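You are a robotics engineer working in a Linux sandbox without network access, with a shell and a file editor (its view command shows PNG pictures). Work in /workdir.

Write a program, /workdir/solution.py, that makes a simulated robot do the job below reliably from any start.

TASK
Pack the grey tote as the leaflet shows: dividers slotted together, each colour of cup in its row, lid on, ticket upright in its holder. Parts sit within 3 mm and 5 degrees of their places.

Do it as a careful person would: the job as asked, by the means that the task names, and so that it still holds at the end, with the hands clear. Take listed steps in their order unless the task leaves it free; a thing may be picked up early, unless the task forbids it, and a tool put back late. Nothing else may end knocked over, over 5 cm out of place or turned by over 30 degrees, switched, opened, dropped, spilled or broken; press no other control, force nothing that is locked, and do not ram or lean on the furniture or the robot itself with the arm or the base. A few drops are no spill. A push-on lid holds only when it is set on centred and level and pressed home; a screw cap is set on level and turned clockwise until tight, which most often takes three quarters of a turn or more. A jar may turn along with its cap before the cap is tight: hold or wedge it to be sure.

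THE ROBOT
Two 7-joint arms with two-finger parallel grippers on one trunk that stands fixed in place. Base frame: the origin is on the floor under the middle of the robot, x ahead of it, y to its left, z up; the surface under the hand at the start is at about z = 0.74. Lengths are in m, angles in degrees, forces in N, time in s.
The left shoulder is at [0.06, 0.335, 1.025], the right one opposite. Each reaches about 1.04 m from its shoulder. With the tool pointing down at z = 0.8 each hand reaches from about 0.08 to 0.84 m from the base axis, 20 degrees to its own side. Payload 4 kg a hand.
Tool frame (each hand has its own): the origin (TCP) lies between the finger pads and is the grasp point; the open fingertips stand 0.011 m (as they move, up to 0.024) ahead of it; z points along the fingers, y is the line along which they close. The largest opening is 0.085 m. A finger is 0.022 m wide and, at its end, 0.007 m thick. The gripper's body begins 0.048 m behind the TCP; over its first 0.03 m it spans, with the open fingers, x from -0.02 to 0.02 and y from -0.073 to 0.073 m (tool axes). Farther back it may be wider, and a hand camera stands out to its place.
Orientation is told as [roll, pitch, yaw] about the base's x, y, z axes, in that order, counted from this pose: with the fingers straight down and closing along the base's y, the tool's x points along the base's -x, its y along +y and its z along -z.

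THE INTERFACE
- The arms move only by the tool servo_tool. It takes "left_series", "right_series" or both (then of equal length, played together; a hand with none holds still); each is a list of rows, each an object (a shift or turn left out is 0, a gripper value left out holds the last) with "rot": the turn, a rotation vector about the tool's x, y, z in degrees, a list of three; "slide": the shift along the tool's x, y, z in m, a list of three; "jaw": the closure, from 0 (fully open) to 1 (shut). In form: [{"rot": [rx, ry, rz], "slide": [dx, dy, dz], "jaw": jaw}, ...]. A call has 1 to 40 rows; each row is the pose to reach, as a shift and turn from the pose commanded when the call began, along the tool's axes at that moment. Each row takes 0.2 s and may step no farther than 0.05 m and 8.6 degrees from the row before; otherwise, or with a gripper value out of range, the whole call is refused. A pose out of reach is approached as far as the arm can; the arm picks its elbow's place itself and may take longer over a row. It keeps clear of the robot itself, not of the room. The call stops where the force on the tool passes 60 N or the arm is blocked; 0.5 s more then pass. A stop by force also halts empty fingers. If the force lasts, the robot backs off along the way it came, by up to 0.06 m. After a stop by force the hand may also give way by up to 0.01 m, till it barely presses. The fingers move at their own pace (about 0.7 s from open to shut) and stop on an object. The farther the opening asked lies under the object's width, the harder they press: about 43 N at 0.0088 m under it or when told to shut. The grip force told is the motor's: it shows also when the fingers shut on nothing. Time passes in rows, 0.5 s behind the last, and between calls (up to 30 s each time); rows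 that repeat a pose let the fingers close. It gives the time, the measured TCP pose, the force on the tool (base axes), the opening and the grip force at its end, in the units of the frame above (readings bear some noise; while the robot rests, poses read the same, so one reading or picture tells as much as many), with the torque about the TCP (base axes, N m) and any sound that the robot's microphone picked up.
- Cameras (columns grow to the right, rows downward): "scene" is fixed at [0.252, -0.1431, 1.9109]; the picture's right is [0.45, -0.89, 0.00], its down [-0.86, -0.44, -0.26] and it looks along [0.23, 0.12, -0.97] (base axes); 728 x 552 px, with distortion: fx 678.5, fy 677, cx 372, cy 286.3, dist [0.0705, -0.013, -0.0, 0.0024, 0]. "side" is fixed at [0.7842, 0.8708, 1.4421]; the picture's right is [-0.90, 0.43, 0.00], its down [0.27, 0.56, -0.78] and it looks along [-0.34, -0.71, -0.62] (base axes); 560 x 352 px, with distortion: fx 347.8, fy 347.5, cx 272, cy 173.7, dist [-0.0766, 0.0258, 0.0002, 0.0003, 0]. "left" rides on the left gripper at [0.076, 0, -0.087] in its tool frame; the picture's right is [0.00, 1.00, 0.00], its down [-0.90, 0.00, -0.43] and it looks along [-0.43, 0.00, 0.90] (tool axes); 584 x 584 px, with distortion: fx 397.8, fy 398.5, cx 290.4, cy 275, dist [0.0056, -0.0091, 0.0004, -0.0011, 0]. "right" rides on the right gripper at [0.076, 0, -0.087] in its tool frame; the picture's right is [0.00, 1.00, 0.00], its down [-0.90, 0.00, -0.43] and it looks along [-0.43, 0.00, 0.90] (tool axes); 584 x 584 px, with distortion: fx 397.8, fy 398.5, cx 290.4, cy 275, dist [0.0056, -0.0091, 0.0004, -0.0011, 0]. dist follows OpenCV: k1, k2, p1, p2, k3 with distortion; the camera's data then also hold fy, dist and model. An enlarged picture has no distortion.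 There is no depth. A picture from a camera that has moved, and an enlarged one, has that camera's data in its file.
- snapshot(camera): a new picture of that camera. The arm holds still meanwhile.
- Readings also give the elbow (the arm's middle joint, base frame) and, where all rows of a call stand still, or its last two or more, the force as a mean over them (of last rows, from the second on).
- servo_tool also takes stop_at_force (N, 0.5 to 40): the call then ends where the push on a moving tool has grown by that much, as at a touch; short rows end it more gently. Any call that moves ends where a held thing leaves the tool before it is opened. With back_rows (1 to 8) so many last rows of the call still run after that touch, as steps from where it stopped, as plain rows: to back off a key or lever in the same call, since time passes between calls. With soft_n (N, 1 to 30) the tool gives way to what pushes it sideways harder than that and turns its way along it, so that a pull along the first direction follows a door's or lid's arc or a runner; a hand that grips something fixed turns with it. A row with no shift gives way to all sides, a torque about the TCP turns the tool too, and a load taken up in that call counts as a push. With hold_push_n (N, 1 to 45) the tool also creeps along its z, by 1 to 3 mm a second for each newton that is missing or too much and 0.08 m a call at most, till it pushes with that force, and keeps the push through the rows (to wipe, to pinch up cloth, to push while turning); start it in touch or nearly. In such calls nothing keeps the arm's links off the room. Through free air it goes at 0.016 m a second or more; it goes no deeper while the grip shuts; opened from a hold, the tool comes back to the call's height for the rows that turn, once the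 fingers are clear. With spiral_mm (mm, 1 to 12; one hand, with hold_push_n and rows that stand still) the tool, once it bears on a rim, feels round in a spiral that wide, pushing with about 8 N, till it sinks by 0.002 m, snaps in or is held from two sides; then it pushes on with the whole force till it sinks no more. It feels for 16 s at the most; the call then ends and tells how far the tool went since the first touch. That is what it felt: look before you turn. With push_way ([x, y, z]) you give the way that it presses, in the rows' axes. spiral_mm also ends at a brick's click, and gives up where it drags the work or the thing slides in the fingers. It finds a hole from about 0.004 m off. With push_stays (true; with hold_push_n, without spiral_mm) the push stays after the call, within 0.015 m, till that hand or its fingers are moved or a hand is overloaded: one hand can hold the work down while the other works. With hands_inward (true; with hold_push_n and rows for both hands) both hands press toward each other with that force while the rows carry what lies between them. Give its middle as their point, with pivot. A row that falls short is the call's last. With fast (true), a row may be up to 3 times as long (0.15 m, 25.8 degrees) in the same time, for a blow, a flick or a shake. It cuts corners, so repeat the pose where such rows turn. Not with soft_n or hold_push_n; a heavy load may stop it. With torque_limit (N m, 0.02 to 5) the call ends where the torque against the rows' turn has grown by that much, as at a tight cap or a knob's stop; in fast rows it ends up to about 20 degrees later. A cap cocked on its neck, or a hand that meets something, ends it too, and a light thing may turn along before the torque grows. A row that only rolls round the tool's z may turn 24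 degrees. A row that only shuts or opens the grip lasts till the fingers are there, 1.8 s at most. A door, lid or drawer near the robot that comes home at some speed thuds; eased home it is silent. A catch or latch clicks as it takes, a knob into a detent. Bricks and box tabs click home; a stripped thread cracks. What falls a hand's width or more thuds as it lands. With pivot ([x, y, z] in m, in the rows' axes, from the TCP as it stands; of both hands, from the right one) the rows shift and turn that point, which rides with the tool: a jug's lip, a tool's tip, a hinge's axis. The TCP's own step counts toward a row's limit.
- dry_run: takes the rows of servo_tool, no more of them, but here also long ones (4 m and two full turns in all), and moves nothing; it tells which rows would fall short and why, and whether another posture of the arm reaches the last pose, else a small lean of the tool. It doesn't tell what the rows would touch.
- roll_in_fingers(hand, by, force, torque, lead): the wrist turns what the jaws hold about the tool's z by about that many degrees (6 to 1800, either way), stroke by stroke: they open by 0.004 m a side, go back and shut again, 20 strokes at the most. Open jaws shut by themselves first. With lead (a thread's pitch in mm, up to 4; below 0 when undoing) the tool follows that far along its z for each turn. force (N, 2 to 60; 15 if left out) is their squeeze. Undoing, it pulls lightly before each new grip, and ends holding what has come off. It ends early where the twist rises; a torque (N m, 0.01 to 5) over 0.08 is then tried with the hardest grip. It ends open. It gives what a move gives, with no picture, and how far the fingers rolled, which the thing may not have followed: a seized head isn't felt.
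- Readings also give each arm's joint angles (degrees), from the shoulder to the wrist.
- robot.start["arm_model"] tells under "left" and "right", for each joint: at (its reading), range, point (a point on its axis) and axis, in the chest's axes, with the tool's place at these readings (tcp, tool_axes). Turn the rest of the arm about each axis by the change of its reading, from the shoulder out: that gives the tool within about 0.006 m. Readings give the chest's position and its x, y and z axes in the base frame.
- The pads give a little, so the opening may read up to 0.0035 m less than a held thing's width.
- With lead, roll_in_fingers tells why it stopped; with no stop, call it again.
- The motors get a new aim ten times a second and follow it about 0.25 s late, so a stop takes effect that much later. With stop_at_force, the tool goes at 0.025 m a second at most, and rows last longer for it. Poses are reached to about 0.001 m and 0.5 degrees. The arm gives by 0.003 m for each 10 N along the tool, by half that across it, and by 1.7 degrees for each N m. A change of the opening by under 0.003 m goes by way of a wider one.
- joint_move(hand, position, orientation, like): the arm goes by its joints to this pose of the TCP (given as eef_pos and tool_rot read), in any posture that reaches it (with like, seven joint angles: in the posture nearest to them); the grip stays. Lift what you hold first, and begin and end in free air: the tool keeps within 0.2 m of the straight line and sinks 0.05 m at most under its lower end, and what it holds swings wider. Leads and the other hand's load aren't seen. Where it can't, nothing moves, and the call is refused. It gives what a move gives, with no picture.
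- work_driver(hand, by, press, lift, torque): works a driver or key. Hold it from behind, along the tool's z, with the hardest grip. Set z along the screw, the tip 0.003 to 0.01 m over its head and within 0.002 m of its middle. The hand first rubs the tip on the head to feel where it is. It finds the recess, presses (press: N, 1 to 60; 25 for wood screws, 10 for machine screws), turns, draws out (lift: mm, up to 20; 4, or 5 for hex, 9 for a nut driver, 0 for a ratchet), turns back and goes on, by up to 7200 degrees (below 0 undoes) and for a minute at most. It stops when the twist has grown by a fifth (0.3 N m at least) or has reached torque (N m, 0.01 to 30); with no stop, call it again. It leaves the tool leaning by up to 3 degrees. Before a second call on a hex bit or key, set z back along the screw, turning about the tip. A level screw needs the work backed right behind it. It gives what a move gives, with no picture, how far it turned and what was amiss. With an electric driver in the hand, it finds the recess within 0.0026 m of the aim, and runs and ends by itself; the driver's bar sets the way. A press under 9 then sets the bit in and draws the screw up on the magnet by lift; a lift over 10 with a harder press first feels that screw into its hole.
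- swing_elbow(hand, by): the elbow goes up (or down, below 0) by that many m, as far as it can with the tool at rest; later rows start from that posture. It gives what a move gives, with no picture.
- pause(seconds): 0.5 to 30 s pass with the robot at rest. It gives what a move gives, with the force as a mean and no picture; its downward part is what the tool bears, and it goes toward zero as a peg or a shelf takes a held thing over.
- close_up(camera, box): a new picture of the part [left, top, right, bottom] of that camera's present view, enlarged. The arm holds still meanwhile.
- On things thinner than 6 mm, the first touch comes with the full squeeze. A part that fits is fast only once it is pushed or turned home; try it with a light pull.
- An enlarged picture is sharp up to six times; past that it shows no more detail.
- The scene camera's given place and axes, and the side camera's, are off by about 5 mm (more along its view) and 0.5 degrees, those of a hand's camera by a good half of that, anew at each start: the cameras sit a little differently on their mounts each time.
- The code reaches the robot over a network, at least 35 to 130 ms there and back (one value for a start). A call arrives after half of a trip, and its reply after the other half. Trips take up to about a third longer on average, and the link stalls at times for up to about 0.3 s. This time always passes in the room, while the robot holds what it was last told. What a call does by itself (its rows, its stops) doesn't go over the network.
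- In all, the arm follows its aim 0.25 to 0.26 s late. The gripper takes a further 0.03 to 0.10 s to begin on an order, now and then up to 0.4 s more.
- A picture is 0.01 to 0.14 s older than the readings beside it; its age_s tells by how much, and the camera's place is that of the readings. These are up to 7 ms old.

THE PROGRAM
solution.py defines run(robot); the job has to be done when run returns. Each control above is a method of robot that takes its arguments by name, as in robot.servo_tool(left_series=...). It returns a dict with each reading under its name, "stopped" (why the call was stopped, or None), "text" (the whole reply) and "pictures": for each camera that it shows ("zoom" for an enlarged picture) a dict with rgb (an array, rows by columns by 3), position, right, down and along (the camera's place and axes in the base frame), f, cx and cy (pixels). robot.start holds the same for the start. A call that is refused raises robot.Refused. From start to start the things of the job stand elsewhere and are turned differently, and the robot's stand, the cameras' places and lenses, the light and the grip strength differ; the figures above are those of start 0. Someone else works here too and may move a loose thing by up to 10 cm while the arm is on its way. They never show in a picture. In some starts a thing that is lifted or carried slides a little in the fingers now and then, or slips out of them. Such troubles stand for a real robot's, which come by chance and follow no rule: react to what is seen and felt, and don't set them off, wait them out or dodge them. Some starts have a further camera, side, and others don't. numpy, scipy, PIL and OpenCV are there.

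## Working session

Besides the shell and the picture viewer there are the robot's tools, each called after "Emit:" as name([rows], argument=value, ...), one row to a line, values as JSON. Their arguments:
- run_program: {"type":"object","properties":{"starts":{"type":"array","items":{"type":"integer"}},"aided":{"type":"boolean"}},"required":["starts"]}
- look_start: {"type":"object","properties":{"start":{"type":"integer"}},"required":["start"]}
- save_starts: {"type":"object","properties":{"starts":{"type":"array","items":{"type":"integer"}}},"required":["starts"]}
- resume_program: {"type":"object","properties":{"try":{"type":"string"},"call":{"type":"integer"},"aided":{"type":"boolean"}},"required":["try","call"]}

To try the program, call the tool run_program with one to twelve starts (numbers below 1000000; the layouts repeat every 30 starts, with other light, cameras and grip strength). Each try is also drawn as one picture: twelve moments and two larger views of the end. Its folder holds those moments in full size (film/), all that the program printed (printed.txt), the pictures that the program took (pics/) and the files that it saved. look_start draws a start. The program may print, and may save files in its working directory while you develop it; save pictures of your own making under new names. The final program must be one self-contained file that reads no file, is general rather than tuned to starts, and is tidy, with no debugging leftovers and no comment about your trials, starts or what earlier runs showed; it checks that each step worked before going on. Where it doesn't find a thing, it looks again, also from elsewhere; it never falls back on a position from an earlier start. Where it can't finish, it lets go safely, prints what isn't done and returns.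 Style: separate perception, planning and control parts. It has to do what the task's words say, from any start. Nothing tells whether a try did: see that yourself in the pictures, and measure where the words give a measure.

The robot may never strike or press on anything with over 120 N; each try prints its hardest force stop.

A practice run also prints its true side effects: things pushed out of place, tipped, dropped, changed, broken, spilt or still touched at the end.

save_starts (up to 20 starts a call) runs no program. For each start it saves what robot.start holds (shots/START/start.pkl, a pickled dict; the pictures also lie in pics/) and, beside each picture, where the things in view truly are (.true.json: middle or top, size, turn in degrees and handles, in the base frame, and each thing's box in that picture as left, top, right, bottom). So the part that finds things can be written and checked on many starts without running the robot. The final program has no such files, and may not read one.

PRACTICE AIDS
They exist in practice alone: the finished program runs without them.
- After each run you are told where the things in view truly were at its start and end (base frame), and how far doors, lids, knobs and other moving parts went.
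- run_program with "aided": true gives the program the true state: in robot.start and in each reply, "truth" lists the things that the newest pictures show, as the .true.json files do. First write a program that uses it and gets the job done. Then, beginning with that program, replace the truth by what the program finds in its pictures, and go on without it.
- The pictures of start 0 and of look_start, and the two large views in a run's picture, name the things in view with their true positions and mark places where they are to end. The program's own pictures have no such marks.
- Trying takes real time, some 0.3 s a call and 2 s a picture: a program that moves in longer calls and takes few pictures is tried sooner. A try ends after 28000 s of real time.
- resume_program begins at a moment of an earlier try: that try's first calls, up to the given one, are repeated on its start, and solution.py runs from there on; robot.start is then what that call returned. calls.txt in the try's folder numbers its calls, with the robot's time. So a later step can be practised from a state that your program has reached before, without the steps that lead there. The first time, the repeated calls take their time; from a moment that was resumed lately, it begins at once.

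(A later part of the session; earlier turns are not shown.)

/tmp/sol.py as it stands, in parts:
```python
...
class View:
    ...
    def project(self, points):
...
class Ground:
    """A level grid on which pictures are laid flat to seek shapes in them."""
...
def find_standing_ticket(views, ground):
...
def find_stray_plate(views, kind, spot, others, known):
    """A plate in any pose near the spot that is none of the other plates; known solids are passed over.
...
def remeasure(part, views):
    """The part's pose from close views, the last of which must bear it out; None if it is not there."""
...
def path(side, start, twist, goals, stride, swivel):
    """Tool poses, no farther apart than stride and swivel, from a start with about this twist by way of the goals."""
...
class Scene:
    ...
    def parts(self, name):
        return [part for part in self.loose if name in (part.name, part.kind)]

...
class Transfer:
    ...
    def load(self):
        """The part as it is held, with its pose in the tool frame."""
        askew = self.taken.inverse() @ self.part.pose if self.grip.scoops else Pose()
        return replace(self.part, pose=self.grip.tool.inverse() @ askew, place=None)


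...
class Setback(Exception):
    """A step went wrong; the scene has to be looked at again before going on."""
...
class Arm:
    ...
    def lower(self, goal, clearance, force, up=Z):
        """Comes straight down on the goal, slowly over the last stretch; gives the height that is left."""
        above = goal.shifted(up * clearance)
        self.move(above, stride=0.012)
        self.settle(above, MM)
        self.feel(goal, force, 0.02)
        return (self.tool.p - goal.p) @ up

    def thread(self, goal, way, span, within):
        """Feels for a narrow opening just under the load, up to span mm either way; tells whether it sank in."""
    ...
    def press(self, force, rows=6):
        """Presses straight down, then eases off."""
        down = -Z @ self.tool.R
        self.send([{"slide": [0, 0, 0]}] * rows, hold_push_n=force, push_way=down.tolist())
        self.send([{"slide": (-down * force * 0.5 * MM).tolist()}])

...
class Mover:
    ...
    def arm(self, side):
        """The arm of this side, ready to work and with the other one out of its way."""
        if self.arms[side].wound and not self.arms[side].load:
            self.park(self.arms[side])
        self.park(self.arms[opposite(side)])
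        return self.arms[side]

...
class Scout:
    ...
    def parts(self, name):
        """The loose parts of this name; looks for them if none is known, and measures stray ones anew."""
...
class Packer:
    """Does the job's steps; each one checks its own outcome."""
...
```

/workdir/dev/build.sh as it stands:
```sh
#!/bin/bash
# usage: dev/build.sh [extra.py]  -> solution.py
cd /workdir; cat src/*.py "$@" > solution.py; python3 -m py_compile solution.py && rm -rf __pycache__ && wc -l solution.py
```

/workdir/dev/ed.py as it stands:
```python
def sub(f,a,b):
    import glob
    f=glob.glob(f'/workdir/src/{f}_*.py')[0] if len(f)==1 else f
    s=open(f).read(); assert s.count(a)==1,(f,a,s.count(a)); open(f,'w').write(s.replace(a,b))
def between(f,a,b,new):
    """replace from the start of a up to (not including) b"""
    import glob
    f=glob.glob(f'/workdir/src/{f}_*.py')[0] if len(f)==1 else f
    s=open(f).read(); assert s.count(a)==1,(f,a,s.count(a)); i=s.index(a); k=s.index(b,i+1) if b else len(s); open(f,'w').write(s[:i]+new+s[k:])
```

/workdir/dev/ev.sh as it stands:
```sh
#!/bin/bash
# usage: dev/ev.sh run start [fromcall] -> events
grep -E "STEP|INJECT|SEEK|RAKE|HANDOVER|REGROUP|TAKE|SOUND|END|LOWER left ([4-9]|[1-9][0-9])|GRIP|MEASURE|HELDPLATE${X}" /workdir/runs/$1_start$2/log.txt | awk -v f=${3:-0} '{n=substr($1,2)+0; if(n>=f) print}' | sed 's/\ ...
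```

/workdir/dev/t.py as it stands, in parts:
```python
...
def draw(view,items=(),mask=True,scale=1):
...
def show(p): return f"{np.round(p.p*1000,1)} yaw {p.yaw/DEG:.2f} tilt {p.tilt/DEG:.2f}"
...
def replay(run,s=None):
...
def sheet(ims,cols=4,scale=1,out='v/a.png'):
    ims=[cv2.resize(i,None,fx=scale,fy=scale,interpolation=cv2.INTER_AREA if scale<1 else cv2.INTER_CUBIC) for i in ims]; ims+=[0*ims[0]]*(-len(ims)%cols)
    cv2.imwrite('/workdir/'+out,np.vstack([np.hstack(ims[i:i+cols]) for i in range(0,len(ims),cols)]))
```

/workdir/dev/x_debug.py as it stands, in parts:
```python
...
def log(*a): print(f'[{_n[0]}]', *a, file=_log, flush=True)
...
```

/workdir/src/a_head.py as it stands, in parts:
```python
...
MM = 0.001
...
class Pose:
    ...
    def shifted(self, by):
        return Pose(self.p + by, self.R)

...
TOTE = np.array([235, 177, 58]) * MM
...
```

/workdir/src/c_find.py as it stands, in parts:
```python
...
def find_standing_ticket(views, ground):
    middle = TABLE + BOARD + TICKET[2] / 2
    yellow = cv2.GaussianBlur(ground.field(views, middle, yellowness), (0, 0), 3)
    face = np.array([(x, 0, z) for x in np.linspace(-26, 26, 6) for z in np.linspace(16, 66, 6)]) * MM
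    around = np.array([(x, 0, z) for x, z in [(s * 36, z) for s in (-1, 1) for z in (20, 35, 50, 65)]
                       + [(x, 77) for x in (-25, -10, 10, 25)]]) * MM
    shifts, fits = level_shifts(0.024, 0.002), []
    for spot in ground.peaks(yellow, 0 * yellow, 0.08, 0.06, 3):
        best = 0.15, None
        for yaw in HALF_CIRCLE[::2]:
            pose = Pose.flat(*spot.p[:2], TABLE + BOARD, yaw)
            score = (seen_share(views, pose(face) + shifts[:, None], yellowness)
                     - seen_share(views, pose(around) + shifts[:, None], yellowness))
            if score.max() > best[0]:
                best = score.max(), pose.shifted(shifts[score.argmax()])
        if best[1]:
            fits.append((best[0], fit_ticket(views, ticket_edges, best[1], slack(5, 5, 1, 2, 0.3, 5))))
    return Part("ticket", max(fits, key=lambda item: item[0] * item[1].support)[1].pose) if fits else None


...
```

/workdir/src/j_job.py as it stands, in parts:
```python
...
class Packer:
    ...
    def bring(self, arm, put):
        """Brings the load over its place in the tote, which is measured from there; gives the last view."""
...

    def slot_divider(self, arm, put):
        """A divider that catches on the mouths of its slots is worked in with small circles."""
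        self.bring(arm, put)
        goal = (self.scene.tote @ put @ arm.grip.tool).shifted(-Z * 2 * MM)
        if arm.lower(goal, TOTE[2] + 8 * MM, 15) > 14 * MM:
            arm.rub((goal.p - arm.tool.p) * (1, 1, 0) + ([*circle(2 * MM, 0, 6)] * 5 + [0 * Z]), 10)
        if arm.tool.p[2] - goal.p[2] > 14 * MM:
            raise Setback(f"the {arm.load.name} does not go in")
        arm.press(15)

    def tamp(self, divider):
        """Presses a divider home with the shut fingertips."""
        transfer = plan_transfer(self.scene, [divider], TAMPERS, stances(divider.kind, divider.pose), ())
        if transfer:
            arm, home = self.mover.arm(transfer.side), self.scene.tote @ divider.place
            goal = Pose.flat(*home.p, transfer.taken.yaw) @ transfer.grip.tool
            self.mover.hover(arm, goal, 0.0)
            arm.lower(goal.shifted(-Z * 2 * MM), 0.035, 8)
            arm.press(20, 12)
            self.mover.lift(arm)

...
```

```bash
cd /workdir && tail -n +301 src/c_find.py
```

```text
    else:
        fits = [fit_divider(views, kind, guess) for guess in divider_guesses(views, kind, region, known)]
    for fit in sorted(fits, key=lambda fit: -fit.support):
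        ways_up = [fit.pose, fit.pose @ Pose(Z * PLATES[kind][2], turn(Y * np.pi))]
        fit.pose = max(ways_up, key=lambda pose: mark_contrast(views, kind, pose) + 2 * pose.R[2, 2] ** 3)
        part = Part(kind, fit.pose, stray=True)
        if borne_out(views, kind, fit) and not any(coincide(part, other) for other in others):
            return part
    return None


def seen_share(views, points, feature):
    """Mean of a colour feature over each row of points, where they are shown."""
    total, count = 0, 1e-6
    for view in views:
        pixels = view.project(points)
        shown = view.shows(pixels)
        total, count = total + (feature(view.sample(view.rgb, pixels)) * shown).sum(1), count + shown.sum(1)
    return total / count


# -------------------------------------------------------------------- cups

SURE = 0.55
CUP_MIDDLE = Z * CUP_HEIGHT / 2
ON_ITS_SIDE = Pose((0, 0, 21.5 * MM), turn(Y * 87 * DEG)) @ Pose(-CUP_MIDDLE)
UPSIDE_DOWN = Pose(Z * CUP_HEIGHT, turn(Y * np.pi))
CUP_SIDE = np.concatenate([
    line((a[0] - CUP_HEIGHT / 2, side * a[1], 0), (b[0] - CUP_HEIGHT / 2, side * b[1], 0), trim=MM)
    for a, b in (((0, 0), CUP_PROFILE[0]), CUP_PROFILE[[1, 2]], CUP_PROFILE[[2, 3]], CUP_PROFILE[[3, 5]],
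                 (CUP_PROFILE[5], (CUP_HEIGHT, 0))) for side in (-1, 1)])


def colour_name(rgb):
    red, green, blue = rgb / rgb.sum()
    if blue - max(red, green) > 0.1:
        return "blue"
    if green - (red + blue) / 2 > 0.038 and green > red:
        return "green"
    return "white" if max(red, green, blue) - min(red, green, blue) < 0.085 else None


def paired_colours(views, pixel_pairs):
    """Colours at two sets of pixels in each view, where it shows both of a pair."""
    pairs = []
    for view in views:
        pixels = np.stack(pixel_pairs(view), 1)
        pairs.append(view.sample(view.rgb, pixels)[view.shows(pixels).all(1)])
    return np.moveaxis(np.concatenate(pairs), 1, 0)


def rim_evidence(views, pose):
    """Colour of a standing cup, and the share of its rim that is lighter than the hollow."""
    rings = [pose(circle(radius * MM, CUP_HEIGHT, 48)) for radius in (21.7, 17.5)]
    rim, hollow = paired_colours(views, lambda view: [view.project(points) for points in rings])
    if len(rim) < 20:
        return None, 0.0
    return colour_name(np.median(rim + hollow, 0)), np.mean(rim.max(1) > 1.1 * hollow.max(1))


def body_evidence(views, pose):
    """Colour of a cup seen from outside, and how well its body stands out as one patch."""
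    def inside_and_outside(view):
        border, middle = view.project(pose(outline(view, pose, CUP_POINTS)[:, 0])), view.project(pose(CUP_MIDDLE))
        return [middle + (border - middle) * share for share in (0.72, 1.2)]

    inside, outside = (np.log(colours + 12) for colours in paired_colours(views, inside_and_outside))
    if len(inside) < 25:
        return None, 0.0
    name = colour_name(np.exp(np.median(inside, 0)) - 12)
    gain = inside - outside
    if name == "blue":
        return name, np.mean(gain[:, 2] - gain[:, 0] > 0.3)
    greener = (gain[:, 1] - gain[:, 0] > 0.25) & (name == "green")
    return name, np.mean(greener | (gain[:, 1:].mean(1) > 0.15))


def cup_slack(pose):
    return slack(3, 5, 5, 8, 2, 0.01) if 1 < pose.tilt < 2 else slack(5, 5, 4, 0.3, 0.3, 0.01)


def scanned(views, model, poses, span):
    """Each pose at its best small level shift, the best borne out first."""
    nearest = min(norm(view.camera.p - poses[0].p) for view in views)
    shifts, tries = level_shifts(span, np.clip(nearest / 200, MM, 2 * MM)), []
    for pose in poses:
        scores = scan(views, model, pose, shifts)
        tries.append((scores.max(), pose.shifted(shifts[scores.argmax()])))
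    return [pose for _, pose in sorted(tries, key=lambda item: -item[0])]


def standing_cup(views, spot, span=0.008, levels=(TABLE, TABLE + BOARD)):
    """Colour, pose and certainty of a cup that stands near this spot, on one of the levels."""
    guesses = [scanned(views, cup_rim_edges, [Pose((*spot[:2], height))], span)[0] for height in levels]
    fit = max((fit_edges(views, cup_rim_edges, guess, slack(5, 5, 0.2, 0.05, 0.05, 0.01), 4) for guess in guesses),
              key=lambda fit: fit.support)
    colour, evidence = rim_evidence(views, fit.pose)
    return colour, fit.pose, evidence * fit.support ** 0.5


def fallen_cup(views, guesses, span=0.008, reaches=(4,)):
    fits = [fit_edges(views, cup_edges, guess, cup_slack(guess), reach)
            for guess in scanned(views, cup_edges, guesses, span)[:3] for reach in reaches]
    fit = max(fits, key=lambda fit: fit.support)
    colour, evidence = body_evidence(views, fit.pose)
    return colour, fit.pose, evidence * fit.support ** 0.5


def find_cups(views, ground, hidden=()):
    """The cups on the table, but for those whose image falls on one of the hidden solids."""
    sights = [view.without(*hidden) for view in views]
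    rim = ring((CUP_RADIUS + CUP_BORE) / 2, 0)
    spots = ground.seek_outline(views, TABLE + BOARD / 2 + CUP_HEIGHT, rim, [0], 0.22, 0.03, 40)
    spots += ground.seek_outline(views, TABLE + CUP_RADIUS, CUP_SIDE, np.arange(0, 360, 15) * DEG, 0.28, 0.03, 40)
    fallen = [UPSIDE_DOWN] + [Pose.flat(0, 0, 0, yaw * DEG) @ ON_ITS_SIDE for yaw in range(0, 360, 15)]
    found = []
    for spot in spots:
        foot = Pose(spot.p + Z * BOARD / 2)
        probe = foot(circle(0.008, 0.7 * CUP_HEIGHT, 4))
        showing = [view for view, sight in zip(views, sights) if sight.shows(view.project(probe)).all()]
        if showing and all(norm(foot(CUP_MIDDLE) - pose(CUP_MIDDLE)) > 0.03 for _, pose, score in found if score > 0.7):
            found.append(standing_cup(showing, foot.p))
            if found[-1][2] < 0.6:
                found.append(fallen_cup(showing, [foot @ rest for rest in fallen]))
    cups = []
    for colour, pose, score in sorted(found, key=lambda item: -item[2]):
        if colour and score > SURE and all(norm(pose(CUP_MIDDLE) - cup.middle) > 0.038 for cup in cups):
            cups.append(Part("cup", pose, colour))
    return cups


# ------------------------------------------------------------- the table top


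def woodiness(rgb):
    return np.clip(((rgb[..., 0] - rgb[..., 2]) / (rgb.sum(-1) + 30) - 0.03) / 0.04, 0, 1)


def blueness(rgb):
    return np.clip(((rgb[..., 2] - rgb[..., :2].max(-1)) / (rgb.sum(-1) + 30) - 0.08) / 0.04, 0, 1)


def disc(radius, cell):
    return cv2.getStructuringElement(cv2.MORPH_ELLIPSE, (2 * round(radius / cell) + 1,) * 2)


def find_cloth(views):
    """Places that are covered by blue cloth."""
    ground = Ground()
    blue = (ground.field(views, TABLE + 0.02, blueness) > 0.4).astype(np.uint8)
    wide = cv2.morphologyEx(blue, cv2.MORPH_OPEN, disc(0.04, ground.cell))
    return ground.places[cv2.dilate(wide, disc(0.015, ground.cell)) > 0]


def find_flats(views, things):
    """Spots, among these points of things on the table, that lie wholly on a board or wholly off it."""
    ground = Ground(cell=5 * MM)
    wood, seen = (ground.field(views, TABLE + BOARD / 2, feature) for feature in (woodiness, lambda rgb: 1))
    among = np.zeros(ground.shape, np.uint8)
    cells = np.round((things[:, :2] - ground.origin) / ground.cell).astype(np.int32)
    cv2.fillConvexPoly(among, cv2.convexHull(cells[:, ::-1].copy()), 1)
    flats = []
    for height, even in ((TABLE + BOARD, wood > 0.7), (TABLE, wood < 0.2)):
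        inside = cv2.erode(among * even * (seen > 0), disc(0.035, ground.cell)) > 0
        flats += [np.append(place, height) for place in ground.places[::6, ::6][inside[::6, ::6]]]
    return flats


# ------------------------------------------------------- measuring close by

MODELS = {"long divider": strip_edges(LONG), "short divider": strip_edges(SHORT),
          "lid": lid_edges, "ticket": ticket_edges}


def remeasure_cup(cup, views):
    if cup.upright:
        levels = (TABLE + TOTE_FLOOR,) if cup.place else (TABLE, TABLE + BOARD)
        colour, pose, score = standing_cup(views, cup.pose.p, 0.012, levels)
        pose = Pose.flat(*pose.p, cup.pose.yaw)
    else:
        turned = [Pose(cup.middle, turn(Z * angle * DEG)) @ Pose(-cup.middle) @ cup.pose for angle in (0, -12, 12)]
        colour, pose, score = fallen_cup(views, turned, 0.012, (4, 12))
    return pose if colour == cup.colour and score > (SURE if cup.upright else SURE / 2) else None


def remeasure_divider(divider, views):
    """The first view has to show the divider whole, since only its ends tell where its middle is."""
    guess, model = divider.pose, MODELS[divider.kind]
    if not divider.place:
        seen = [part.pose for part in find_standing_dividers(views[:1], Ground(guess.p, (0.25, 0.25)))
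                if part.kind == divider.kind and (np.abs(guess.local(part.pose.p)) < (0.08, 0.01, 1)).all()]
        if not seen:
            return None
        guess = Pose.flat(*seen[0].p, guess.yaw + wrap(seen[0].yaw - guess.yaw, np.pi))
    for view in views:
        fit = fit_edges([view], model, guess, slack(2, 3, 0.3, 0.1, 0.1, 2), 8)
        guess = fit.pose
    return fit.pose if fit.good(0.45) else None


def remeasure_lid(lid, views):
    fit = fit_edges(views, lid_edges, scanned(views[:1], lid_edges, [lid.pose], 0.008)[0], slack(5, 5, 3, 1.5, 1.5, 2), 6)
    return fit.pose if fit.good(0.45) else None


def remeasure_ticket(ticket, views):
    """The first two views have to show its faces."""
    fit = fit_ticket(views[:2], ticket_top_edges if ticket.place else ticket_edges, ticket.pose, slack(8, 8, 1, 3, 0.3, 6))
    return fit.pose if fit.good(0.4) else None


def remeasure_stray(plate, views):
    """The views have to show it from above and from either side."""
    if plate.kind == "ticket":
        fit = fit_ticket(views, ticket_edges, plate.pose, slack(8, 8, 8, 8, 8, 8))
    else:
        fit = fit_divider(views, plate.kind, plate.pose)
    return fit.pose if borne_out(views, plate.kind, fit) else None


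def remeasure(part, views):
    """The part's pose from close views, the last of which must bear it out; None if it is not there."""
    if part.stray:
        return remeasure_stray(part, views)
    pose = {"cup": remeasure_cup, "lid": remeasure_lid, "ticket": remeasure_ticket}.get(
        part.kind, remeasure_divider)(part, views)
    model = MODELS.get(part.kind, cup_rim_edges if part.upright else cup_edges)
    last = pose and fit_edges(views[-1:], model, pose, slack(1.5, 1.5, 1.5, 1, 1, 1.5), 6)
    return pose if last and (last.shown < 15 or last.support > 0.35) else None


def track_tote(views, tote, covered):
    """The tote's pose if it stands about where it stood, else None; covered tells that its lid is on."""
    model, frame = (lid_edges, LID_PLACE) if covered else (tote_edges, Pose())
    fit = fit_edges(views, model, tote @ frame, slack(1.5, 1.5, 0.7, 0.2, 0.2, 0.7), 9)
    return Pose.flat(*fit.pose.p[:2], TABLE, fit.pose.yaw) if fit.good(0.55, 12) else None


def find_packed(part, views, place):
    """The pose of a part that should be at this place in the tote; None if it is not there."""
    if part.kind == "cup":
        colour, pose, score = standing_cup(views, place.p, 0.006, place.p[2:])
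        return Pose(pose.p, place.R) if colour == part.colour and score > 0.45 else None
    if part.kind in DIVIDERS:
        rises = Z * np.arange(-2, 30, 0.5)[:, None] * MM
        scores = scan(views, MODELS[part.kind], place, rises) - rises[:, 2]
        fit = fit_edges(views, MODELS[part.kind], place.shifted(rises[scores.argmax()]), slack(0.3, 0.2, 3, 0.1, 2, 0.1), 5)
    elif part.kind == "lid":
        fit = fit_edges(views, lid_edges, place, slack(3, 3, 4, 3, 3, 3), 10)
    else:
        fit = fit_ticket(views, ticket_top_edges, place, slack(2, 1, 8, 3, 3, 1))
    if not fit.good(0.35 if part.kind == "ticket" else 0.45):
        return None
    # Heights are seen only roughly, and nothing can sit lower than its place.
    return fit.pose.shifted(-Z * min(place.local(fit.pose.p)[2], 1.5 * MM if part.kind == "ticket" else 0))


def held_cup(view, expected):
    """The pose of a cup that hangs on the fingers, as far as it can be made out."""
    fit = fit_edges([view], cup_edges, expected, slack(2, 1, 3, 1.5, 1.5, 0.01), 12)
    return fit.pose if fit.good(0.3) else expected


def held_plate(view, kind, expected):
    """The pose of a plate that is held across its breadth, as far as it can be made out."""
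    spread = slack(0.5, 3, 5, 3, 0.3, 4) if kind == "ticket" else slack(5, 3, 0.5, 4, 0.3, 3)
    fit = fit_edges([view], plate_edges(kind), expected, spread, 12)
    return fit.pose if fit.good(0.4, 20) else expected
```

```bash
cd /workdir && cp -r src src_027b && python3 - <<'E'
import sys; sys.path.insert(0,'dev')
from ed import *
between('j','''    def slot_divider(self, arm, put):''','''    def tamp(self, divider):''','''    def slot_divider(self, arm, put):
        """A divider that catches on the mouths of its slots feels for them across the tote."""
        self.bring(arm, put)
        tote, sunk = self.scene.tote, 14 * MM
        goal = (tote @ put @ arm.grip.tool).shifted(-Z * 2 * MM)
        if arm.lower(goal, TOTE[2] + 8 * MM, 15) > sunk and not arm.thread(goal, tote.R[:, 1], 3, sunk):
            raise Setback(f"the {arm.load.name} does not go in")
        arm.press(15)

''')
sub('c','[(x, 77) for x in','[(x, 79) for x in')
E
cat dev/ed.py; grep -n -A14 "def slot_divider" src/j_job.py; cat dev/t_ticket4.py; cat dev/t_stray.py; cat dev/x_slips.py; grep -l "SEEK ticket" runs/*/log.txt
```

```text
def sub(f,a,b):
    import glob
    f=glob.glob(f'/workdir/src/{f}_*.py')[0] if len(f)==1 else f
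    s=open(f).read(); assert s.count(a)==1,(f,a,s.count(a)); open(f,'w').write(s.replace(a,b))
def between(f,a,b,new):
    """replace from the start of a up to (not including) b"""
    import glob
    f=glob.glob(f'/workdir/src/{f}_*.py')[0] if len(f)==1 else f
    s=open(f).read(); assert s.count(a)==1,(f,a,s.count(a)); i=s.index(a); k=s.index(b,i+1) if b else len(s); open(f,'w').write(s[:i]+new+s[k:])
432:    def slot_divider(self, arm, put):
433-        """A divider that catches on the mouths of its slots feels for them across the tote."""
434-        self.bring(arm, put)
435-        tote, sunk = self.scene.tote, 14 * MM
436-        goal = (tote @ put @ arm.grip.tool).shifted(-Z * 2 * MM)
437-        if arm.lower(goal, TOTE[2] + 8 * MM, 15) > sunk and not arm.thread(goal, tote.R[:, 1], 3, sunk):
438-            raise Setback(f"the {arm.load.name} does not go in")
439-        arm.press(15)
440-
441-    def tamp(self, divider):
442-        """Presses a divider home with the shut fingertips."""
443-        transfer = plan_transfer(self.scene, [divider], TAMPERS, stances(divider.kind, divider.pose), ())
444-        if transfer:
445-            arm, home = self.mover.arm(transfer.side), self.scene.tote @ divider.place
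446-            goal = Pose.flat(*home.p, transfer.taken.yaw) @ transfer.grip.tool
from t import *
K=np.array([1e3,1e3,1e3,57.3,57.3,57.3]); P_=[];L_=[];S_=[]
for run,s,grp,i in pickle.load(open('/tmp/tick.pkl','rb')):
    R=replay(run,s); vs=R[i:i+2]
    if grp=='packed':
        tote=track_tote(vs[-1:],vs[0].scene.tote,True) or vs[0].scene.tote; place=tote@TICKET_PLACE
        a=fit_ticket(vs,ticket_top_edges,place,slack(2,1,8,3,3,1)); P_.append([*(place.step_to(a.pose)*K),a.support])
    else:
        t=vs[0].scene.parts('ticket')[0]; a=fit_ticket(vs,ticket_edges,t.pose,slack(8,8,1,3,.3,6)); L_.append([a.pose.p[2]*1000-748,a.pose.tilt/DEG,a.support,remeasure(t,R[i:i+3]) is not None])
        first=R[25].scene.parts('ticket'); f=find_standing_ticket(R[0:8],Ground())
        S_.append(norm(f.pose.p-first[0].pose.p)*1000 if f and first else 99)
for r in map(np.array,(P_,L_)): print(r.mean(0),r.std(0),r.min(0),r.max(0),sep='\n')
print(np.round(S_,1))
import sys; sys.path.insert(0,'/workdir/dev')
from t import *
ims=[]; sol.DEBUG=len(sys.argv)>1
for s in (140,141,147):
    R=replay('019',s); D=pickle.load(open(f'/workdir/runs/019_start{s}/drops.pkl','rb')); found=[]
    for k,d in enumerate(D):
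        vs=[R[d['first']+j] for j in range(3)]; sc=vs[0].scene; t=time.time(); vs=[v.without(*sc.screens()) for v in vs]
        others=[p for p in sc.loose+found if p.kind in DIVIDERS]
        known=[p.solids[0] for p in others]+[sc.tote(w[w[:,2]>0]) for w in TOTE_WALLS]
        p=find_stray_plate(vs,d['kind'],np.array(d['centre']),others,known)
        print(s,d['kind'],d['where'],np.round(np.array(d['centre'])*1000),d.get('tilt'),'->',p and (np.round(p.middle*1000,1),round(p.pose.tilt/DEG)),f'{time.time()-t:.0f}s')
        if p: found.append(p)
        v=vs[1]; c=v.project(np.array([d['centre']]))[0]; im=draw(v,[(p.pose,plate_edges(p.kind))] if p else [],False)
        if p:
            for u in v.project(p.pose(MARKS[p.kind][0])): cv2.circle(im,(int(u[0]+.5),int(u[1]+.5)),1,(0,255,0),-1)
        ims.append(cv2.getRectSubPix(im,(380,170),(float(int(c[0]))+.5,float(int(c[1]))+.5)))
sheet(ims,4,1)

# ---- development only: plates only, each dropped once
_steps, _take, _dropped = Packer.steps, Packer.take, set()
Packer.steps = lambda s: [(n, f) for n, f in _steps(s) if 'cup' not in n and 'lid' not in n]
def _take2(s, t, place=None):
    arm = _take(s, t, place)
    if id(place) not in _dropped:
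        _dropped.add(id(place)); rng = np.random.default_rng([int(arm.robot.start['left_eef_pos'][0] * 1e4), len(_dropped)])
        mode = rng.choice(['straight', 'aside', 'tilted'], p=[.2, .45, .35]); log('INJECT', mode)
        tool = arm.aim
        if mode != 'straight': tool = tool.shifted(np.append(rng.normal(0, 0.006, 2), 0))
        if mode == 'tilted': tool = tool @ Pose(R=turn(X * rng.choice([-1, 1]) * rng.uniform(3, 10) * DEG + Z * rng.normal(0, 1.5) * DEG))
        try: s.mover.hover(arm, tool)
        except Setback: pass
        arm.set_fingers(0.02); raise Lost('injected')
    return arm
Packer.take = _take2
runs/023_start125/log.txt
runs/024_start126/log.txt
runs/027_start201/log.txt
```

```bash
cd /workdir && cat dev/t.py; dev/build.sh dev/x_debug.py; (cd dev && timeout 500 python3 t_ticket4.py); for r in 023_start125 024_start126; do grep -E "INJECT|SEEK ticket|ticket|seek_plate" runs/$r/log.txt | tail -22 | cut -c1-120; done
```

```text
"""helpers for offline tests of the src parts"""
import sys, glob, json, os, re, time
sys.path.insert(0,'/workdir/dev')
import numpy as np, cv2
from util import loadpic, truth, mont
src=''.join(open(f).read() for f in sorted(glob.glob('/workdir/src/*.py')))
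open('/tmp/sol.py','w').write(src); sys.path.insert(0,'/tmp')
import importlib, sol
from sol import *
np.set_printoptions(precision=2,suppress=True,linewidth=160)
def mkview(png,mount=None,opening=0.085):
    v=View(loadpic(png),mount or Mount(),opening); v.name=png; return v
def draw(view,items=(),mask=True,scale=1):
    im=np.clip(view.rgb[:,:,::-1]*1.2,0,255).astype(np.uint8).copy()
    if mask: im[view.free<.5,2]=np.minimum(im[view.free<.5,2].astype(int)+50,255)
    im=cv2.resize(im,None,fx=scale,fy=scale,interpolation=cv2.INTER_CUBIC)
    for it in items:
        pose,model=it[:2]; col=it[2] if len(it)>2 else (0,0,255)
        for u,v in (place_edges(view,pose,model)[1]+.5)*scale-.5:
            if 0<=u<im.shape[1]-1 and 0<=v<im.shape[0]-1: im[int(round(v)),int(round(u))]=col
    return im
def survey(s,run='010'):
    d=f'/workdir/runs/{run}_start{s}/pics'; ml,mr=Mount(),Mount()
    return [mkview(f,ml) for f in sorted(glob.glob(d+'/*_left.png'))[1:3]]+[mkview(f,mr) for f in sorted(glob.glob(d+'/*_right.png'))[1:5]]
def true_tote(s):
    t=[t for t in truth(s%30) if 'tote' in t['name']][0]
    return Pose.flat(*t['centre'][:2],0.74,t['yaw']*DEG)@Pose((0,.0035,0))
def show(p): return f"{np.round(p.p*1000,1)} yaw {p.yaw/DEG:.2f} tilt {p.tilt/DEG:.2f}"
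import pickle
def runviews(run,s):
    d=f'/workdir/runs/{run}_start{s}'; data=pickle.load(open(d+'/data.pkl','rb')); fs=[f for f in sorted(glob.glob(d+'/pics/*.png')) if '/000_' not in f]
    ms={'left':Mount(),'right':Mount()}; out=[]
    for f,e in zip(fs,data):
        v=mkview(f,ms[e['side']],e['opening']); v.tag=e['tag']; v.side=e['side']; v.tool=Pose(e['p'],e['R']); v.exact=Pose(e['pos'],e['axes']); v.opening=e['opening']; out.append(v)
    return out,ms
def mstep(m): return np.round(Pose().step_to(m.error)*[1e3,1e3,1e3,57.3,57.3,57.3],2)
def P(t): return t and Pose(*t)
def replay(run,s=None):
    d=glob.glob(f'/workdir/runs/{run}_start{s if s is not None else "*"}')[0]; data=pickle.load(open(d+'/data.pkl','rb')); fs=[f for f in sorted(glob.glob(d+'/pics/*.png'),key=lambda f:int(os.path.basename(f).split('_')[0])) if '/000_' not in f]
    class L:
        def __len__(s): return len(data)
        def __getitem__(s,i):
            if isinstance(i,slice): return [s[k] for k in range(len(data))[i]]
            e=data[i]; m=Mount(); m.error=Pose(*e['mount']); m.known=e['known']
            if not m.known:
                k=[q for q in data if q['side']==e['side'] and q['known']]
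                if k: m.error=Pose(*k[0]['mount'])
            v=View(loadpic(fs[i]),m,e['opening'],e['sunk']); v.name=fs[i]; v.tag=e['tag']; v.side=e['side']; v.tool=Pose(e['p'],e['R']); v.opening=e['opening']; sc=e['scene']
            v.scene=Scene(P(sc['tote']),P(sc['leaflet']),[Part(k,P(p),c) for k,p,c in sc['loose']],[Part(k,P(p),c,P(q)) for k,p,c,q in sc['packed']],border=sc['border'])
            v.load=e['load'] and Part(e['load'][0],Pose(*e['load'][1:])); return v
    return L()
def sheet(ims,cols=4,scale=1,out='v/a.png'):
    ims=[cv2.resize(i,None,fx=scale,fy=scale,interpolation=cv2.INTER_AREA if scale<1 else cv2.INTER_CUBIC) for i in ims]; ims+=[0*ims[0]]*(-len(ims)%cols)
    cv2.imwrite('/workdir/'+out,np.vstack([np.hstack(ims[i:i+cols]) for i in range(0,len(ims),cols)]))
2595 solution.py
[0.   0.01 0.08 0.15 0.01 0.04 0.87]
[0.73 0.13 0.64 0.84 0.11 0.15 0.09]
[-1.48 -0.25 -0.91 -1.   -0.18 -0.26  0.47]
[1.38 0.29 2.31 2.85 0.25 0.55 0.93]
[-0.23  0.31  0.69  1.  ]
[0.65 0.34 0.05 0.  ]
[-1.97  0.03  0.52  1.  ]
[0.86 1.28 0.76 1.  ]
[99.   1.   7.8  0.8  1.1  2.5  1.8  0.9  0.4  1.2  1.1  0.9  1.5  1.3  0.9  0.9  1.5  1.5  1.6  9.8  2.4  1.8  1.5  1.7  0.9]
[482] TAKE ticket [522.6 182.7 750.9] yaw -118.9 tilt 84.6 left cost 7.13 free 0.067 pitch -0
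[490] MEASURE ticket [522.4 183.  752. ] yaw -118.3 tilt 85.4 shift [-0.2  0.4  1.1]
[492] MEASURE ticket [522.4 183.  752. ] yaw -118.3 tilt 85.4 shift [-0.  0.  0.]
[497] SETBACK take the fingers met something on their way to the ticket
[497] REGROUP the fingers met something on their way to the ticket
[498] TAKE ticket [522.4 183.  752. ] yaw -118.3 tilt 85.4 right cost 8.97 free 0.067 pitch -0
[508] MEASURE ticket [522.7 182.  751.1] yaw -118.8 tilt 84.9 shift [ 0.3 -1.  -0.9]
[512] MEASURE ticket [522.7 182.  751.1] yaw -118.8 tilt 84.9 shift [-0.  0. -0.]
[516] SETBACK take the fingers met something on their way to the ticket
[516] REGROUP the fingers met something on their way to the ticket
[517] TAKE ticket [522.7 182.  751.1] yaw -118.8 tilt 84.9 right cost 11.48 free 0.067 pitch -10
[530]    look 124 l measure/search/seek_plate/views_across
[532]    look 125 l measure/search/seek_plate/views_across
[534]    look 126 l measure/search/seek_plate/views_across
[534] SEEK ticket [522.6 183.  751.3] yaw -118.2 tilt 85.7
[534] SETBACK measure the ticket is no longer where it was
[534] REGROUP the ticket is no longer where it was
[534] TAKE ticket [522.6 183.  751.3] yaw -118.2 tilt 85.7 left cost 12.95 free 0.067 pitch -20
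[540] MEASURE ticket [521.2 183.7 749.8] yaw -117.8 tilt 86.3 shift [-1.3  0.7 -1.6]
[542] MEASURE ticket [521.  184.3 749.4] yaw -117.6 tilt 86.2 shift [-0.2  0.6 -0.3]
[545] SETBACK take the fingers met something on their way to the ticket
[545] REGROUP the fingers met something on their way to the ticket
[395] INJECT way
[403]    look 89 l write_off/search/seek_plate/views_across
[407]    look 90 l write_off/search/seek_plate/views_across
[410]    look 91 l write_off/search/seek_plate/views_across
[412]    look 92 l write_off/search/seek_plate/views_across
[415]    look 93 l write_off/search/seek_plate/views_across
[418]    look 94 l write_off/search/seek_plate/views_across
[418] SEEK ticket [529.6 -41.3 743.5] yaw 164.6 tilt 92.3
[436] STOCK ticket [529.6 -41.3 743.5] yaw 164.6 tilt 92.3
[436] REGROUP no arm can bring a ticket to its place
[457] STOCK ticket [529.6 -41.3 743.5] yaw 164.6 tilt 92.3
[457] REGROUP no arm can bring a ticket to its place
[476] STOCK ticket [529.6 -41.3 743.5] yaw 164.6 tilt 92.3
[476] REGROUP no arm can bring a ticket to its place
[494] STOCK ticket [529.6 -41.3 743.5] yaw 164.6 tilt 92.3
[494] REGROUP no arm can bring a ticket to its place
[515] STOCK ticket [529.6 -41.3 743.5] yaw 164.6 tilt 92.3
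[515] REGROUP no arm can bring a ticket to its place
[534] STOCK ticket [529.6 -41.3 743.5] yaw 164.6 tilt 92.3
[534] REGROUP no arm can bring a ticket to its place
[552] STOCK ticket [529.6 -41.3 743.5] yaw 164.6 tilt 92.3
[552] REGROUP no arm can bring a ticket to its place
```

```bash
cd /workdir/dev && cat > t_stray2.py <<'E'
from t import *
ims=[]
for run,s,i,spot in (('023',125,124,(.5226,.183,.76)),('024',126,92,(.5296,-.0413,.76))):
    R=replay(run,s); vs=R[i:i+3]
    p=find_stray_plate(vs,'ticket',np.array(spot),[],[])
    print(run,s,p and show(p.pose), p and remeasure(p,vs) is not None)
    for v in vs:
        c=v.project(np.array([spot]))[0]; im=draw(v,[(p.pose,ticket_edges)] if p else [],False)
        ims.append(cv2.getRectSubPix(im,(300,220),(float(int(c[0]))+.5,float(int(c[1]))+.5)))
sheet(ims,3,1)
run,s,grp,i=[e for e in pickle.load(open('/tmp/tick.pkl','rb')) if e[2]!='packed'][0]
R=replay(run,s); f=find_standing_ticket(R[0:8],Ground()); print(run,s,f and show(f.pose),[show(p.pose) for p in R[25].scene.parts('ticket')],show(R[i].scene.parts('ticket')[0].pose))
E
python3 t_stray2.py
```

```text
023 125 [523.2 182.2 751.6] yaw -117.93 tilt 86.63 True
024 126 [529.2 -42.  744. ] yaw 165.30 tilt 91.21 True
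018 123 [516.3 207.6 749.2] yaw 86.33 tilt 0.11 [] [520.  207.3 747.7] yaw 86.32 tilt 0.62
```

```bash
cd /workdir && cat > dev/x_catch.py <<'E'

# ---- development only: dividers only, each aimed wrong
_steps, _slot, _k = Packer.steps, Packer.slot_divider, itertools.count()
Packer.steps = lambda s: [(n, f) for n, f in _steps(s) if 'cup' not in n and 'lid' not in n and 'ticket' not in n]
def _slot2(s, arm, put):
    off = [2.5, -3, 3, -2.5, 3.5, 0, 0, 0, 0, 0, 0, 0][next(_k)]; log('INJECT', off)
    return _slot(s, arm, put.shifted(Y * off * MM))
Packer.slot_divider = _slot2
E
dev/build.sh dev/x_debug.py dev/x_catch.py
```

```text
2603 solution.py
```

Emit:
run_program(starts=[197,207])

```text
start 197: the program ran to its end; ended at 1016 s after 573 calls; force stops 0; side effects: none; picture: runs/028_start197/film.png
truly, at the start (base frame, m): grey tote middle [0.573, 0.054, 0.769], turned 62.0 degrees; long divider middle [0.492, 0.406, 0.766], turned -89.0 degrees; long divider middle [0.518, 0.407, 0.766], turned -89.0 degrees; short divider middle [0.412, 0.443, 0.766], turned -89.0 degrees; short divider middle [0.438, 0.443, 0.766], turned -89.0 degrees; short divider middle [0.465, 0.406, 0.766], turned -89.0 degrees; white tasting cup middle [0.409, -0.308, 0.771], turned 159.0 degrees; white tasting cup middle [0.587, -0.447, 0.763], turned -24.0 degrees; white tasting cup middle [0.613, -0.238, 0.771], turned 165.0 degrees; white tasting cup middle [0.663, -0.496, 0.763], turned -7.0 degrees; green tasting cup middle [0.356, -0.23, 0.761], turned 88.0 degrees; green tasting cup middle [0.514, -0.323, 0.771], turned -99.0 degrees; green tasting cup middle [0.845, -0.278, 0.763], turned 101.0 degrees; green tasting cup middle [0.598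, -0.334, 0.771], turned -24.0 degrees; blue tasting cup middle [0.437, -0.384, 0.771], turned -90.0 degrees; blue tasting cup middle [0.43, -0.474, 0.763], turned 115.0 degrees
truly, at the end (base frame, m): grey tote middle [0.566, 0.041, 0.769], turned 64.0 degrees; long divider middle [0.537, 0.055, 0.762], turned 64.0 degrees; long divider middle [0.589, 0.03, 0.762], turned -116.0 degrees; short divider middle [0.422, 0.438, 0.767], turned -90.0 degrees; short divider middle [0.442, 0.501, 0.766], turned -95.0 degrees; short divider middle [0.563, 0.042, 0.762], turned 154.0 degrees; white tasting cup middle [0.409, -0.308, 0.771], turned 159.0 degrees; white tasting cup middle [0.587, -0.447, 0.763], turned -24.0 degrees; white tasting cup middle [0.613, -0.238, 0.771], turned 165.0 degrees; white tasting cup middle [0.663, -0.496, 0.763], turned -7.0 degrees; green tasting cup middle [0.356, -0.23, 0.761], turned 88.0 degrees; green tasting cup middle [0.514, -0.323, 0.771], turned -99.0 degrees; green tasting cup middle [0.845, -0.278, 0.763], turned 101.0 degrees; green tasting cup middle [0.598, -0.334, 0.771], turned -24.0 degrees; blue tasting cup middle [0.437, -0.384, 0.771], turned -90.0 degrees; blue tasting cup middle [0.43, -0.474, 0.763], turned 115.0 degrees
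a long divider: the long divider does not go in
a short divider: the short divider does not go in
a short divider: the fingers met something on their way to the short divider
a short divider: no arm can bring a short divider to its place
a short divider: no arm can bring a short divider to its place
a short divider: no arm can bring a short divider to its place
a short divider: no arm can bring a short divider to its place
a short divider: no arm can bring a short divider to its place
a short divider: no arm can bring a short divider to its place
a short divider: no arm can bring a short divider to its place
Not done: a short divider, a short divider

start 207: the program ran to its end; ended at 524 s after 342 calls; force stops 0; side effects: none; picture: runs/028_start207/film.png
truly, at the start (base frame, m): grey tote middle [0.542, 0.038, 0.769], turned -91.0 degrees; long divider middle [0.482, 0.354, 0.766], turned -91.0 degrees; long divider middle [0.508, 0.353, 0.766], turned -91.0 degrees; short divider middle [0.403, 0.393, 0.766], turned -91.0 degrees; short divider middle [0.429, 0.392, 0.766], turned -91.0 degrees; short divider middle [0.455, 0.354, 0.766], turned -91.0 degrees; white tasting cup middle [0.614, -0.459, 0.763], turned -20.0 degrees; white tasting cup middle [0.439, -0.424, 0.771], turned -92.0 degrees; white tasting cup middle [0.388, -0.038, 0.763], turned -44.0 degrees; white tasting cup middle [0.739, -0.444, 0.763], turned -69.0 degrees; green tasting cup middle [0.488, -0.241, 0.771], turned -93.0 degrees; green tasting cup middle [0.605, -0.24, 0.771], turned -96.0 degrees; green tasting cup middle [0.702, -0.199, 0.771], turned -3.0 degrees; green tasting cup middle [0.461, -0.133, 0.763], turned -130.0 degrees; blue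 tasting cup middle [0.37, -0.467, 0.763], turned -87.0 degrees; blue tasting cup middle [0.847, -0.253, 0.763], turned -56.0 degrees
truly, at the end (base frame, m): grey tote middle [0.55, 0.036, 0.769], turned -90.0 degrees; long divider middle [0.583, 0.036, 0.762], turned 90.0 degrees; long divider middle [0.524, 0.036, 0.762], turned 90.0 degrees; short divider middle [0.553, 0.036, 0.762], turned 180.0 degrees; short divider middle [0.553, 0.095, 0.762], turned 180.0 degrees; short divider middle [0.554, -0.022, 0.762], turned 180.0 degrees; white tasting cup middle [0.614, -0.459, 0.763], turned -20.0 degrees; white tasting cup middle [0.439, -0.424, 0.771], turned -92.0 degrees; white tasting cup middle [0.388, -0.038, 0.763], turned -44.0 degrees; white tasting cup middle [0.739, -0.444, 0.763], turned -69.0 degrees; green tasting cup middle [0.488, -0.241, 0.771], turned -93.0 degrees; green tasting cup middle [0.605, -0.24, 0.771], turned -96.0 degrees; green tasting cup middle [0.702, -0.199, 0.771], turned -3.0 degrees; green tasting cup middle [0.461, -0.133, 0.763], turned -130.0 degrees; blue tasting cup middle [0.37, -0.467, 0.763], turned -87.0 degrees; blue tasting cup middle [0.847, -0.253, 0.763], turned -56.0 degrees
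a short divider: the short divider does not go in
a short divider: the short divider slipped in the fingers
The tote is packed.
```

```bash
cd /workdir && X="|THREAD|TOTE" N=70 dev/ev.sh 028 197 | grep -v "GRIP\|STOCK"; echo; X="|THREAD" N=70 dev/ev.sh 028 207 | grep -v "GRIP\|MEASURE"
```

```text
[0] STEP the first look round
[55] STEP bringing the tote within reach
[55] STEP a long
[55] TAKE long [491.8 404.7 748.1] yaw -89.2 tilt 0.0 left c1.6 x0 f12 p-0
[58] MEASURE long [492.  404.5 747.7] yaw -89.3 tilt 0.0 shift [ 0.2 -0.2 -0.4]
[60] MEASURE long [492.3 404.7 747.8] yaw -89.3 tilt 0.0 shift [0.3 0.1 0.1]
[64] INJECT 2.5
[67] TOTE [570.4  54.6 740. ] yaw 62.3 tilt 0.0
[69] LOWER left 19.5
[110] THREAD True left 13.8
[116] TOTE [570.3  50.4 740. ] yaw 62.2 tilt 0.0
[116] STEP a long
[116] TAKE long [518.1 405.1 747.9] yaw 90.8 tilt 0.0 left c1.1 x0 f12 p-0
[119] MEASURE long [518.7 405.2 747.7] yaw 90.7 tilt 0.0 shift [ 0.6  0.  -0.2]
[121] MEASURE long [518.9 405.  747.8] yaw 90.7 tilt 0.0 shift [ 0.2 -0.1  0.1]
[133] INJECT -3
[136] TOTE [569.5  50.9 740. ] yaw 62.2 tilt 0.0
[140] LOWER left 21.0
[178] THREAD False left 21.9
[178] REGROUP the long does not go in
[187] LOWER left 11.0
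[240] THREAD False left 11.9
[242] TAKE long [523.1 405.4 758.2] yaw -89.2 tilt 0.2 left c1.7 x-3 f12 p-10
[245] MEASURE long [518.5 410.5 748.1] yaw -88.8 tilt 0.0 shift [ -4.6   5.1 -10.1]
[247] MEASURE long [519.1 410.5 748.2] yaw -89.1 tilt 0.0 shift [0.6 0.  0. ]
[253] INJECT 3
[257] TOTE [566.1  47.4 740. ] yaw 64.6 tilt 0.0
[259] TOTE [565.8  46.9 740. ] yaw 64.4 tilt 0.0
[269] TOTE [563.2  44.4 740. ] yaw 64.3 tilt 0.0
[269] STEP a short
[269] TAKE short [411.5 441.3 747.9] yaw -88.7 tilt 0.0 left c1.6 x0 f12 p-0
[272] MEASURE short [413.1 439.5 748.1] yaw -89.0 tilt 0.0 shift [ 1.6 -1.8  0.2]
[274] MEASURE short [413.5 439.4 748. ] yaw -89.1 tilt 0.0 shift [ 0.5 -0.1 -0. ]
[286] INJECT -2.5
[289] TOTE [562.  44. 740.] yaw 64.3 tilt 0.0
[297] LOWER left 30.9
[338] THREAD False left 28.0
[338] REGROUP the short does not go in
[349] LOWER left 14.5
[403] THREAD False left 11.5
[405] TAKE short [465.3 404.7 747.9] yaw -89.2 tilt 0.0 left c1.9 x0 f12 p-0
[407] MEASURE short [463.8 441.8 748.2] yaw -94.9 tilt 0.0 shift [-1.6 37.1  0.3]
[409] MEASURE short [464.5 442.3 748.2] yaw -95.0 tilt 0.0 shift [ 0.8  0.5 -0. ]
[416] INJECT 3.5
[418] TOTE [563.   42.2 740. ] yaw 64.5 tilt 0.0
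[431] TOTE [562.6  40.4 740. ] yaw 64.1 tilt 0.0
[431] STEP a short
[431] TAKE short [417.9 439.6 758. ] yaw -89.1 tilt 0.2 left c2.4 x0 f10 p-0
[433] MEASURE short [422.6 442.4 748.1] yaw -89.9 tilt 0.0 shift [ 4.7  2.8 -9.9]
[435] MEASURE short [423.  443.4 748.1] yaw -90.0 tilt 0.0 shift [0.4 0.9 0. ]
[439] LOWER left 6.9
[439] REGROUP the fingers met something
[457] TOTE [563.5  41.4 740. ] yaw 64.3 tilt 0.0
[457] REGROUP no arm can bring a short to its place
[477] TOTE [563.   41.4 740. ] yaw 64.3 tilt 0.0
[477] REGROUP no arm can bring a short to its place
[496] TOTE [563.4  41.5 740. ] yaw 64.3 tilt 0.0
[496] REGROUP no arm can bring a short to its place
[515] TOTE [563.7  41.9 740. ] yaw 64.4 tilt 0.0
[515] REGROUP no arm can bring a short to its place
[535] TOTE [563.2  41.6 740. ] yaw 64.3 tilt 0.0
[535] REGROUP no arm can bring a short to its place
[554] TOTE [563.2  41.4 740. ] yaw 64.3 tilt 0.0
[554] REGROUP no arm can bring a short to its place
[572] TOTE [563.6  41.7 740. ] yaw 64.3 tilt 0.0

[0] STEP the first look round
[54] STEP bringing the tote within reach
[54] STEP a long
[54] TAKE long [481.4 352.6 748.2] yaw 88.6 tilt 0.1 left c1.2 x0 f12 p-0
[69] INJECT 2.5
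[77] LOWER left 40.4
[107] THREAD True left 2.5
[113] STEP a long
[113] TAKE long [507.8 351.9 748. ] yaw 88.6 tilt 0.1 left c0.7 x0 f12 p-0
[128] INJECT -3
[137] LOWER left 39.4
[144] THREAD True left 1.6
[150] STEP a short
[150] TAKE short [402.8 392.2 747.9] yaw 88.6 tilt 0.0 left c1.6 x0 f12 p-0
[165] INJECT 3
[170] LOWER left 4.1
[177] STEP a short
[177] TAKE short [429.3 391.6 747.9] yaw 88.7 tilt 0.0 left c1.5 x0 f12 p-0
[193] INJECT -2.5
[197] LOWER left 38.4
[231] THREAD False left 19.9
[231] REGROUP the short does not go in
[239] TAKE short [427.7 392.4 748.1] yaw -91.5 tilt 0.1 left c2.4 x-3 f12 p-10
[255] INJECT 3.5
[276] STEP a short
[276] TAKE short [454.9 353.5 747.9] yaw 88.7 tilt 0.0 left c1.5 x0 f12 p-0
[289] REGROUP the short slipped in the fingers
[298] SEEK short [450.9 354.3 763.4] yaw 88.7 tilt 86.8
[304] TAKE short [450.9 354.2 763. ] yaw 88.7 tilt 86.5 left c1.0 x-18S f47 p-10
[312] HANDOVER
[314] HELDPLATE [-0.9  4.2  0.7 -0.5 -0.1  0.5]
[328] INJECT 0
[342] END
```

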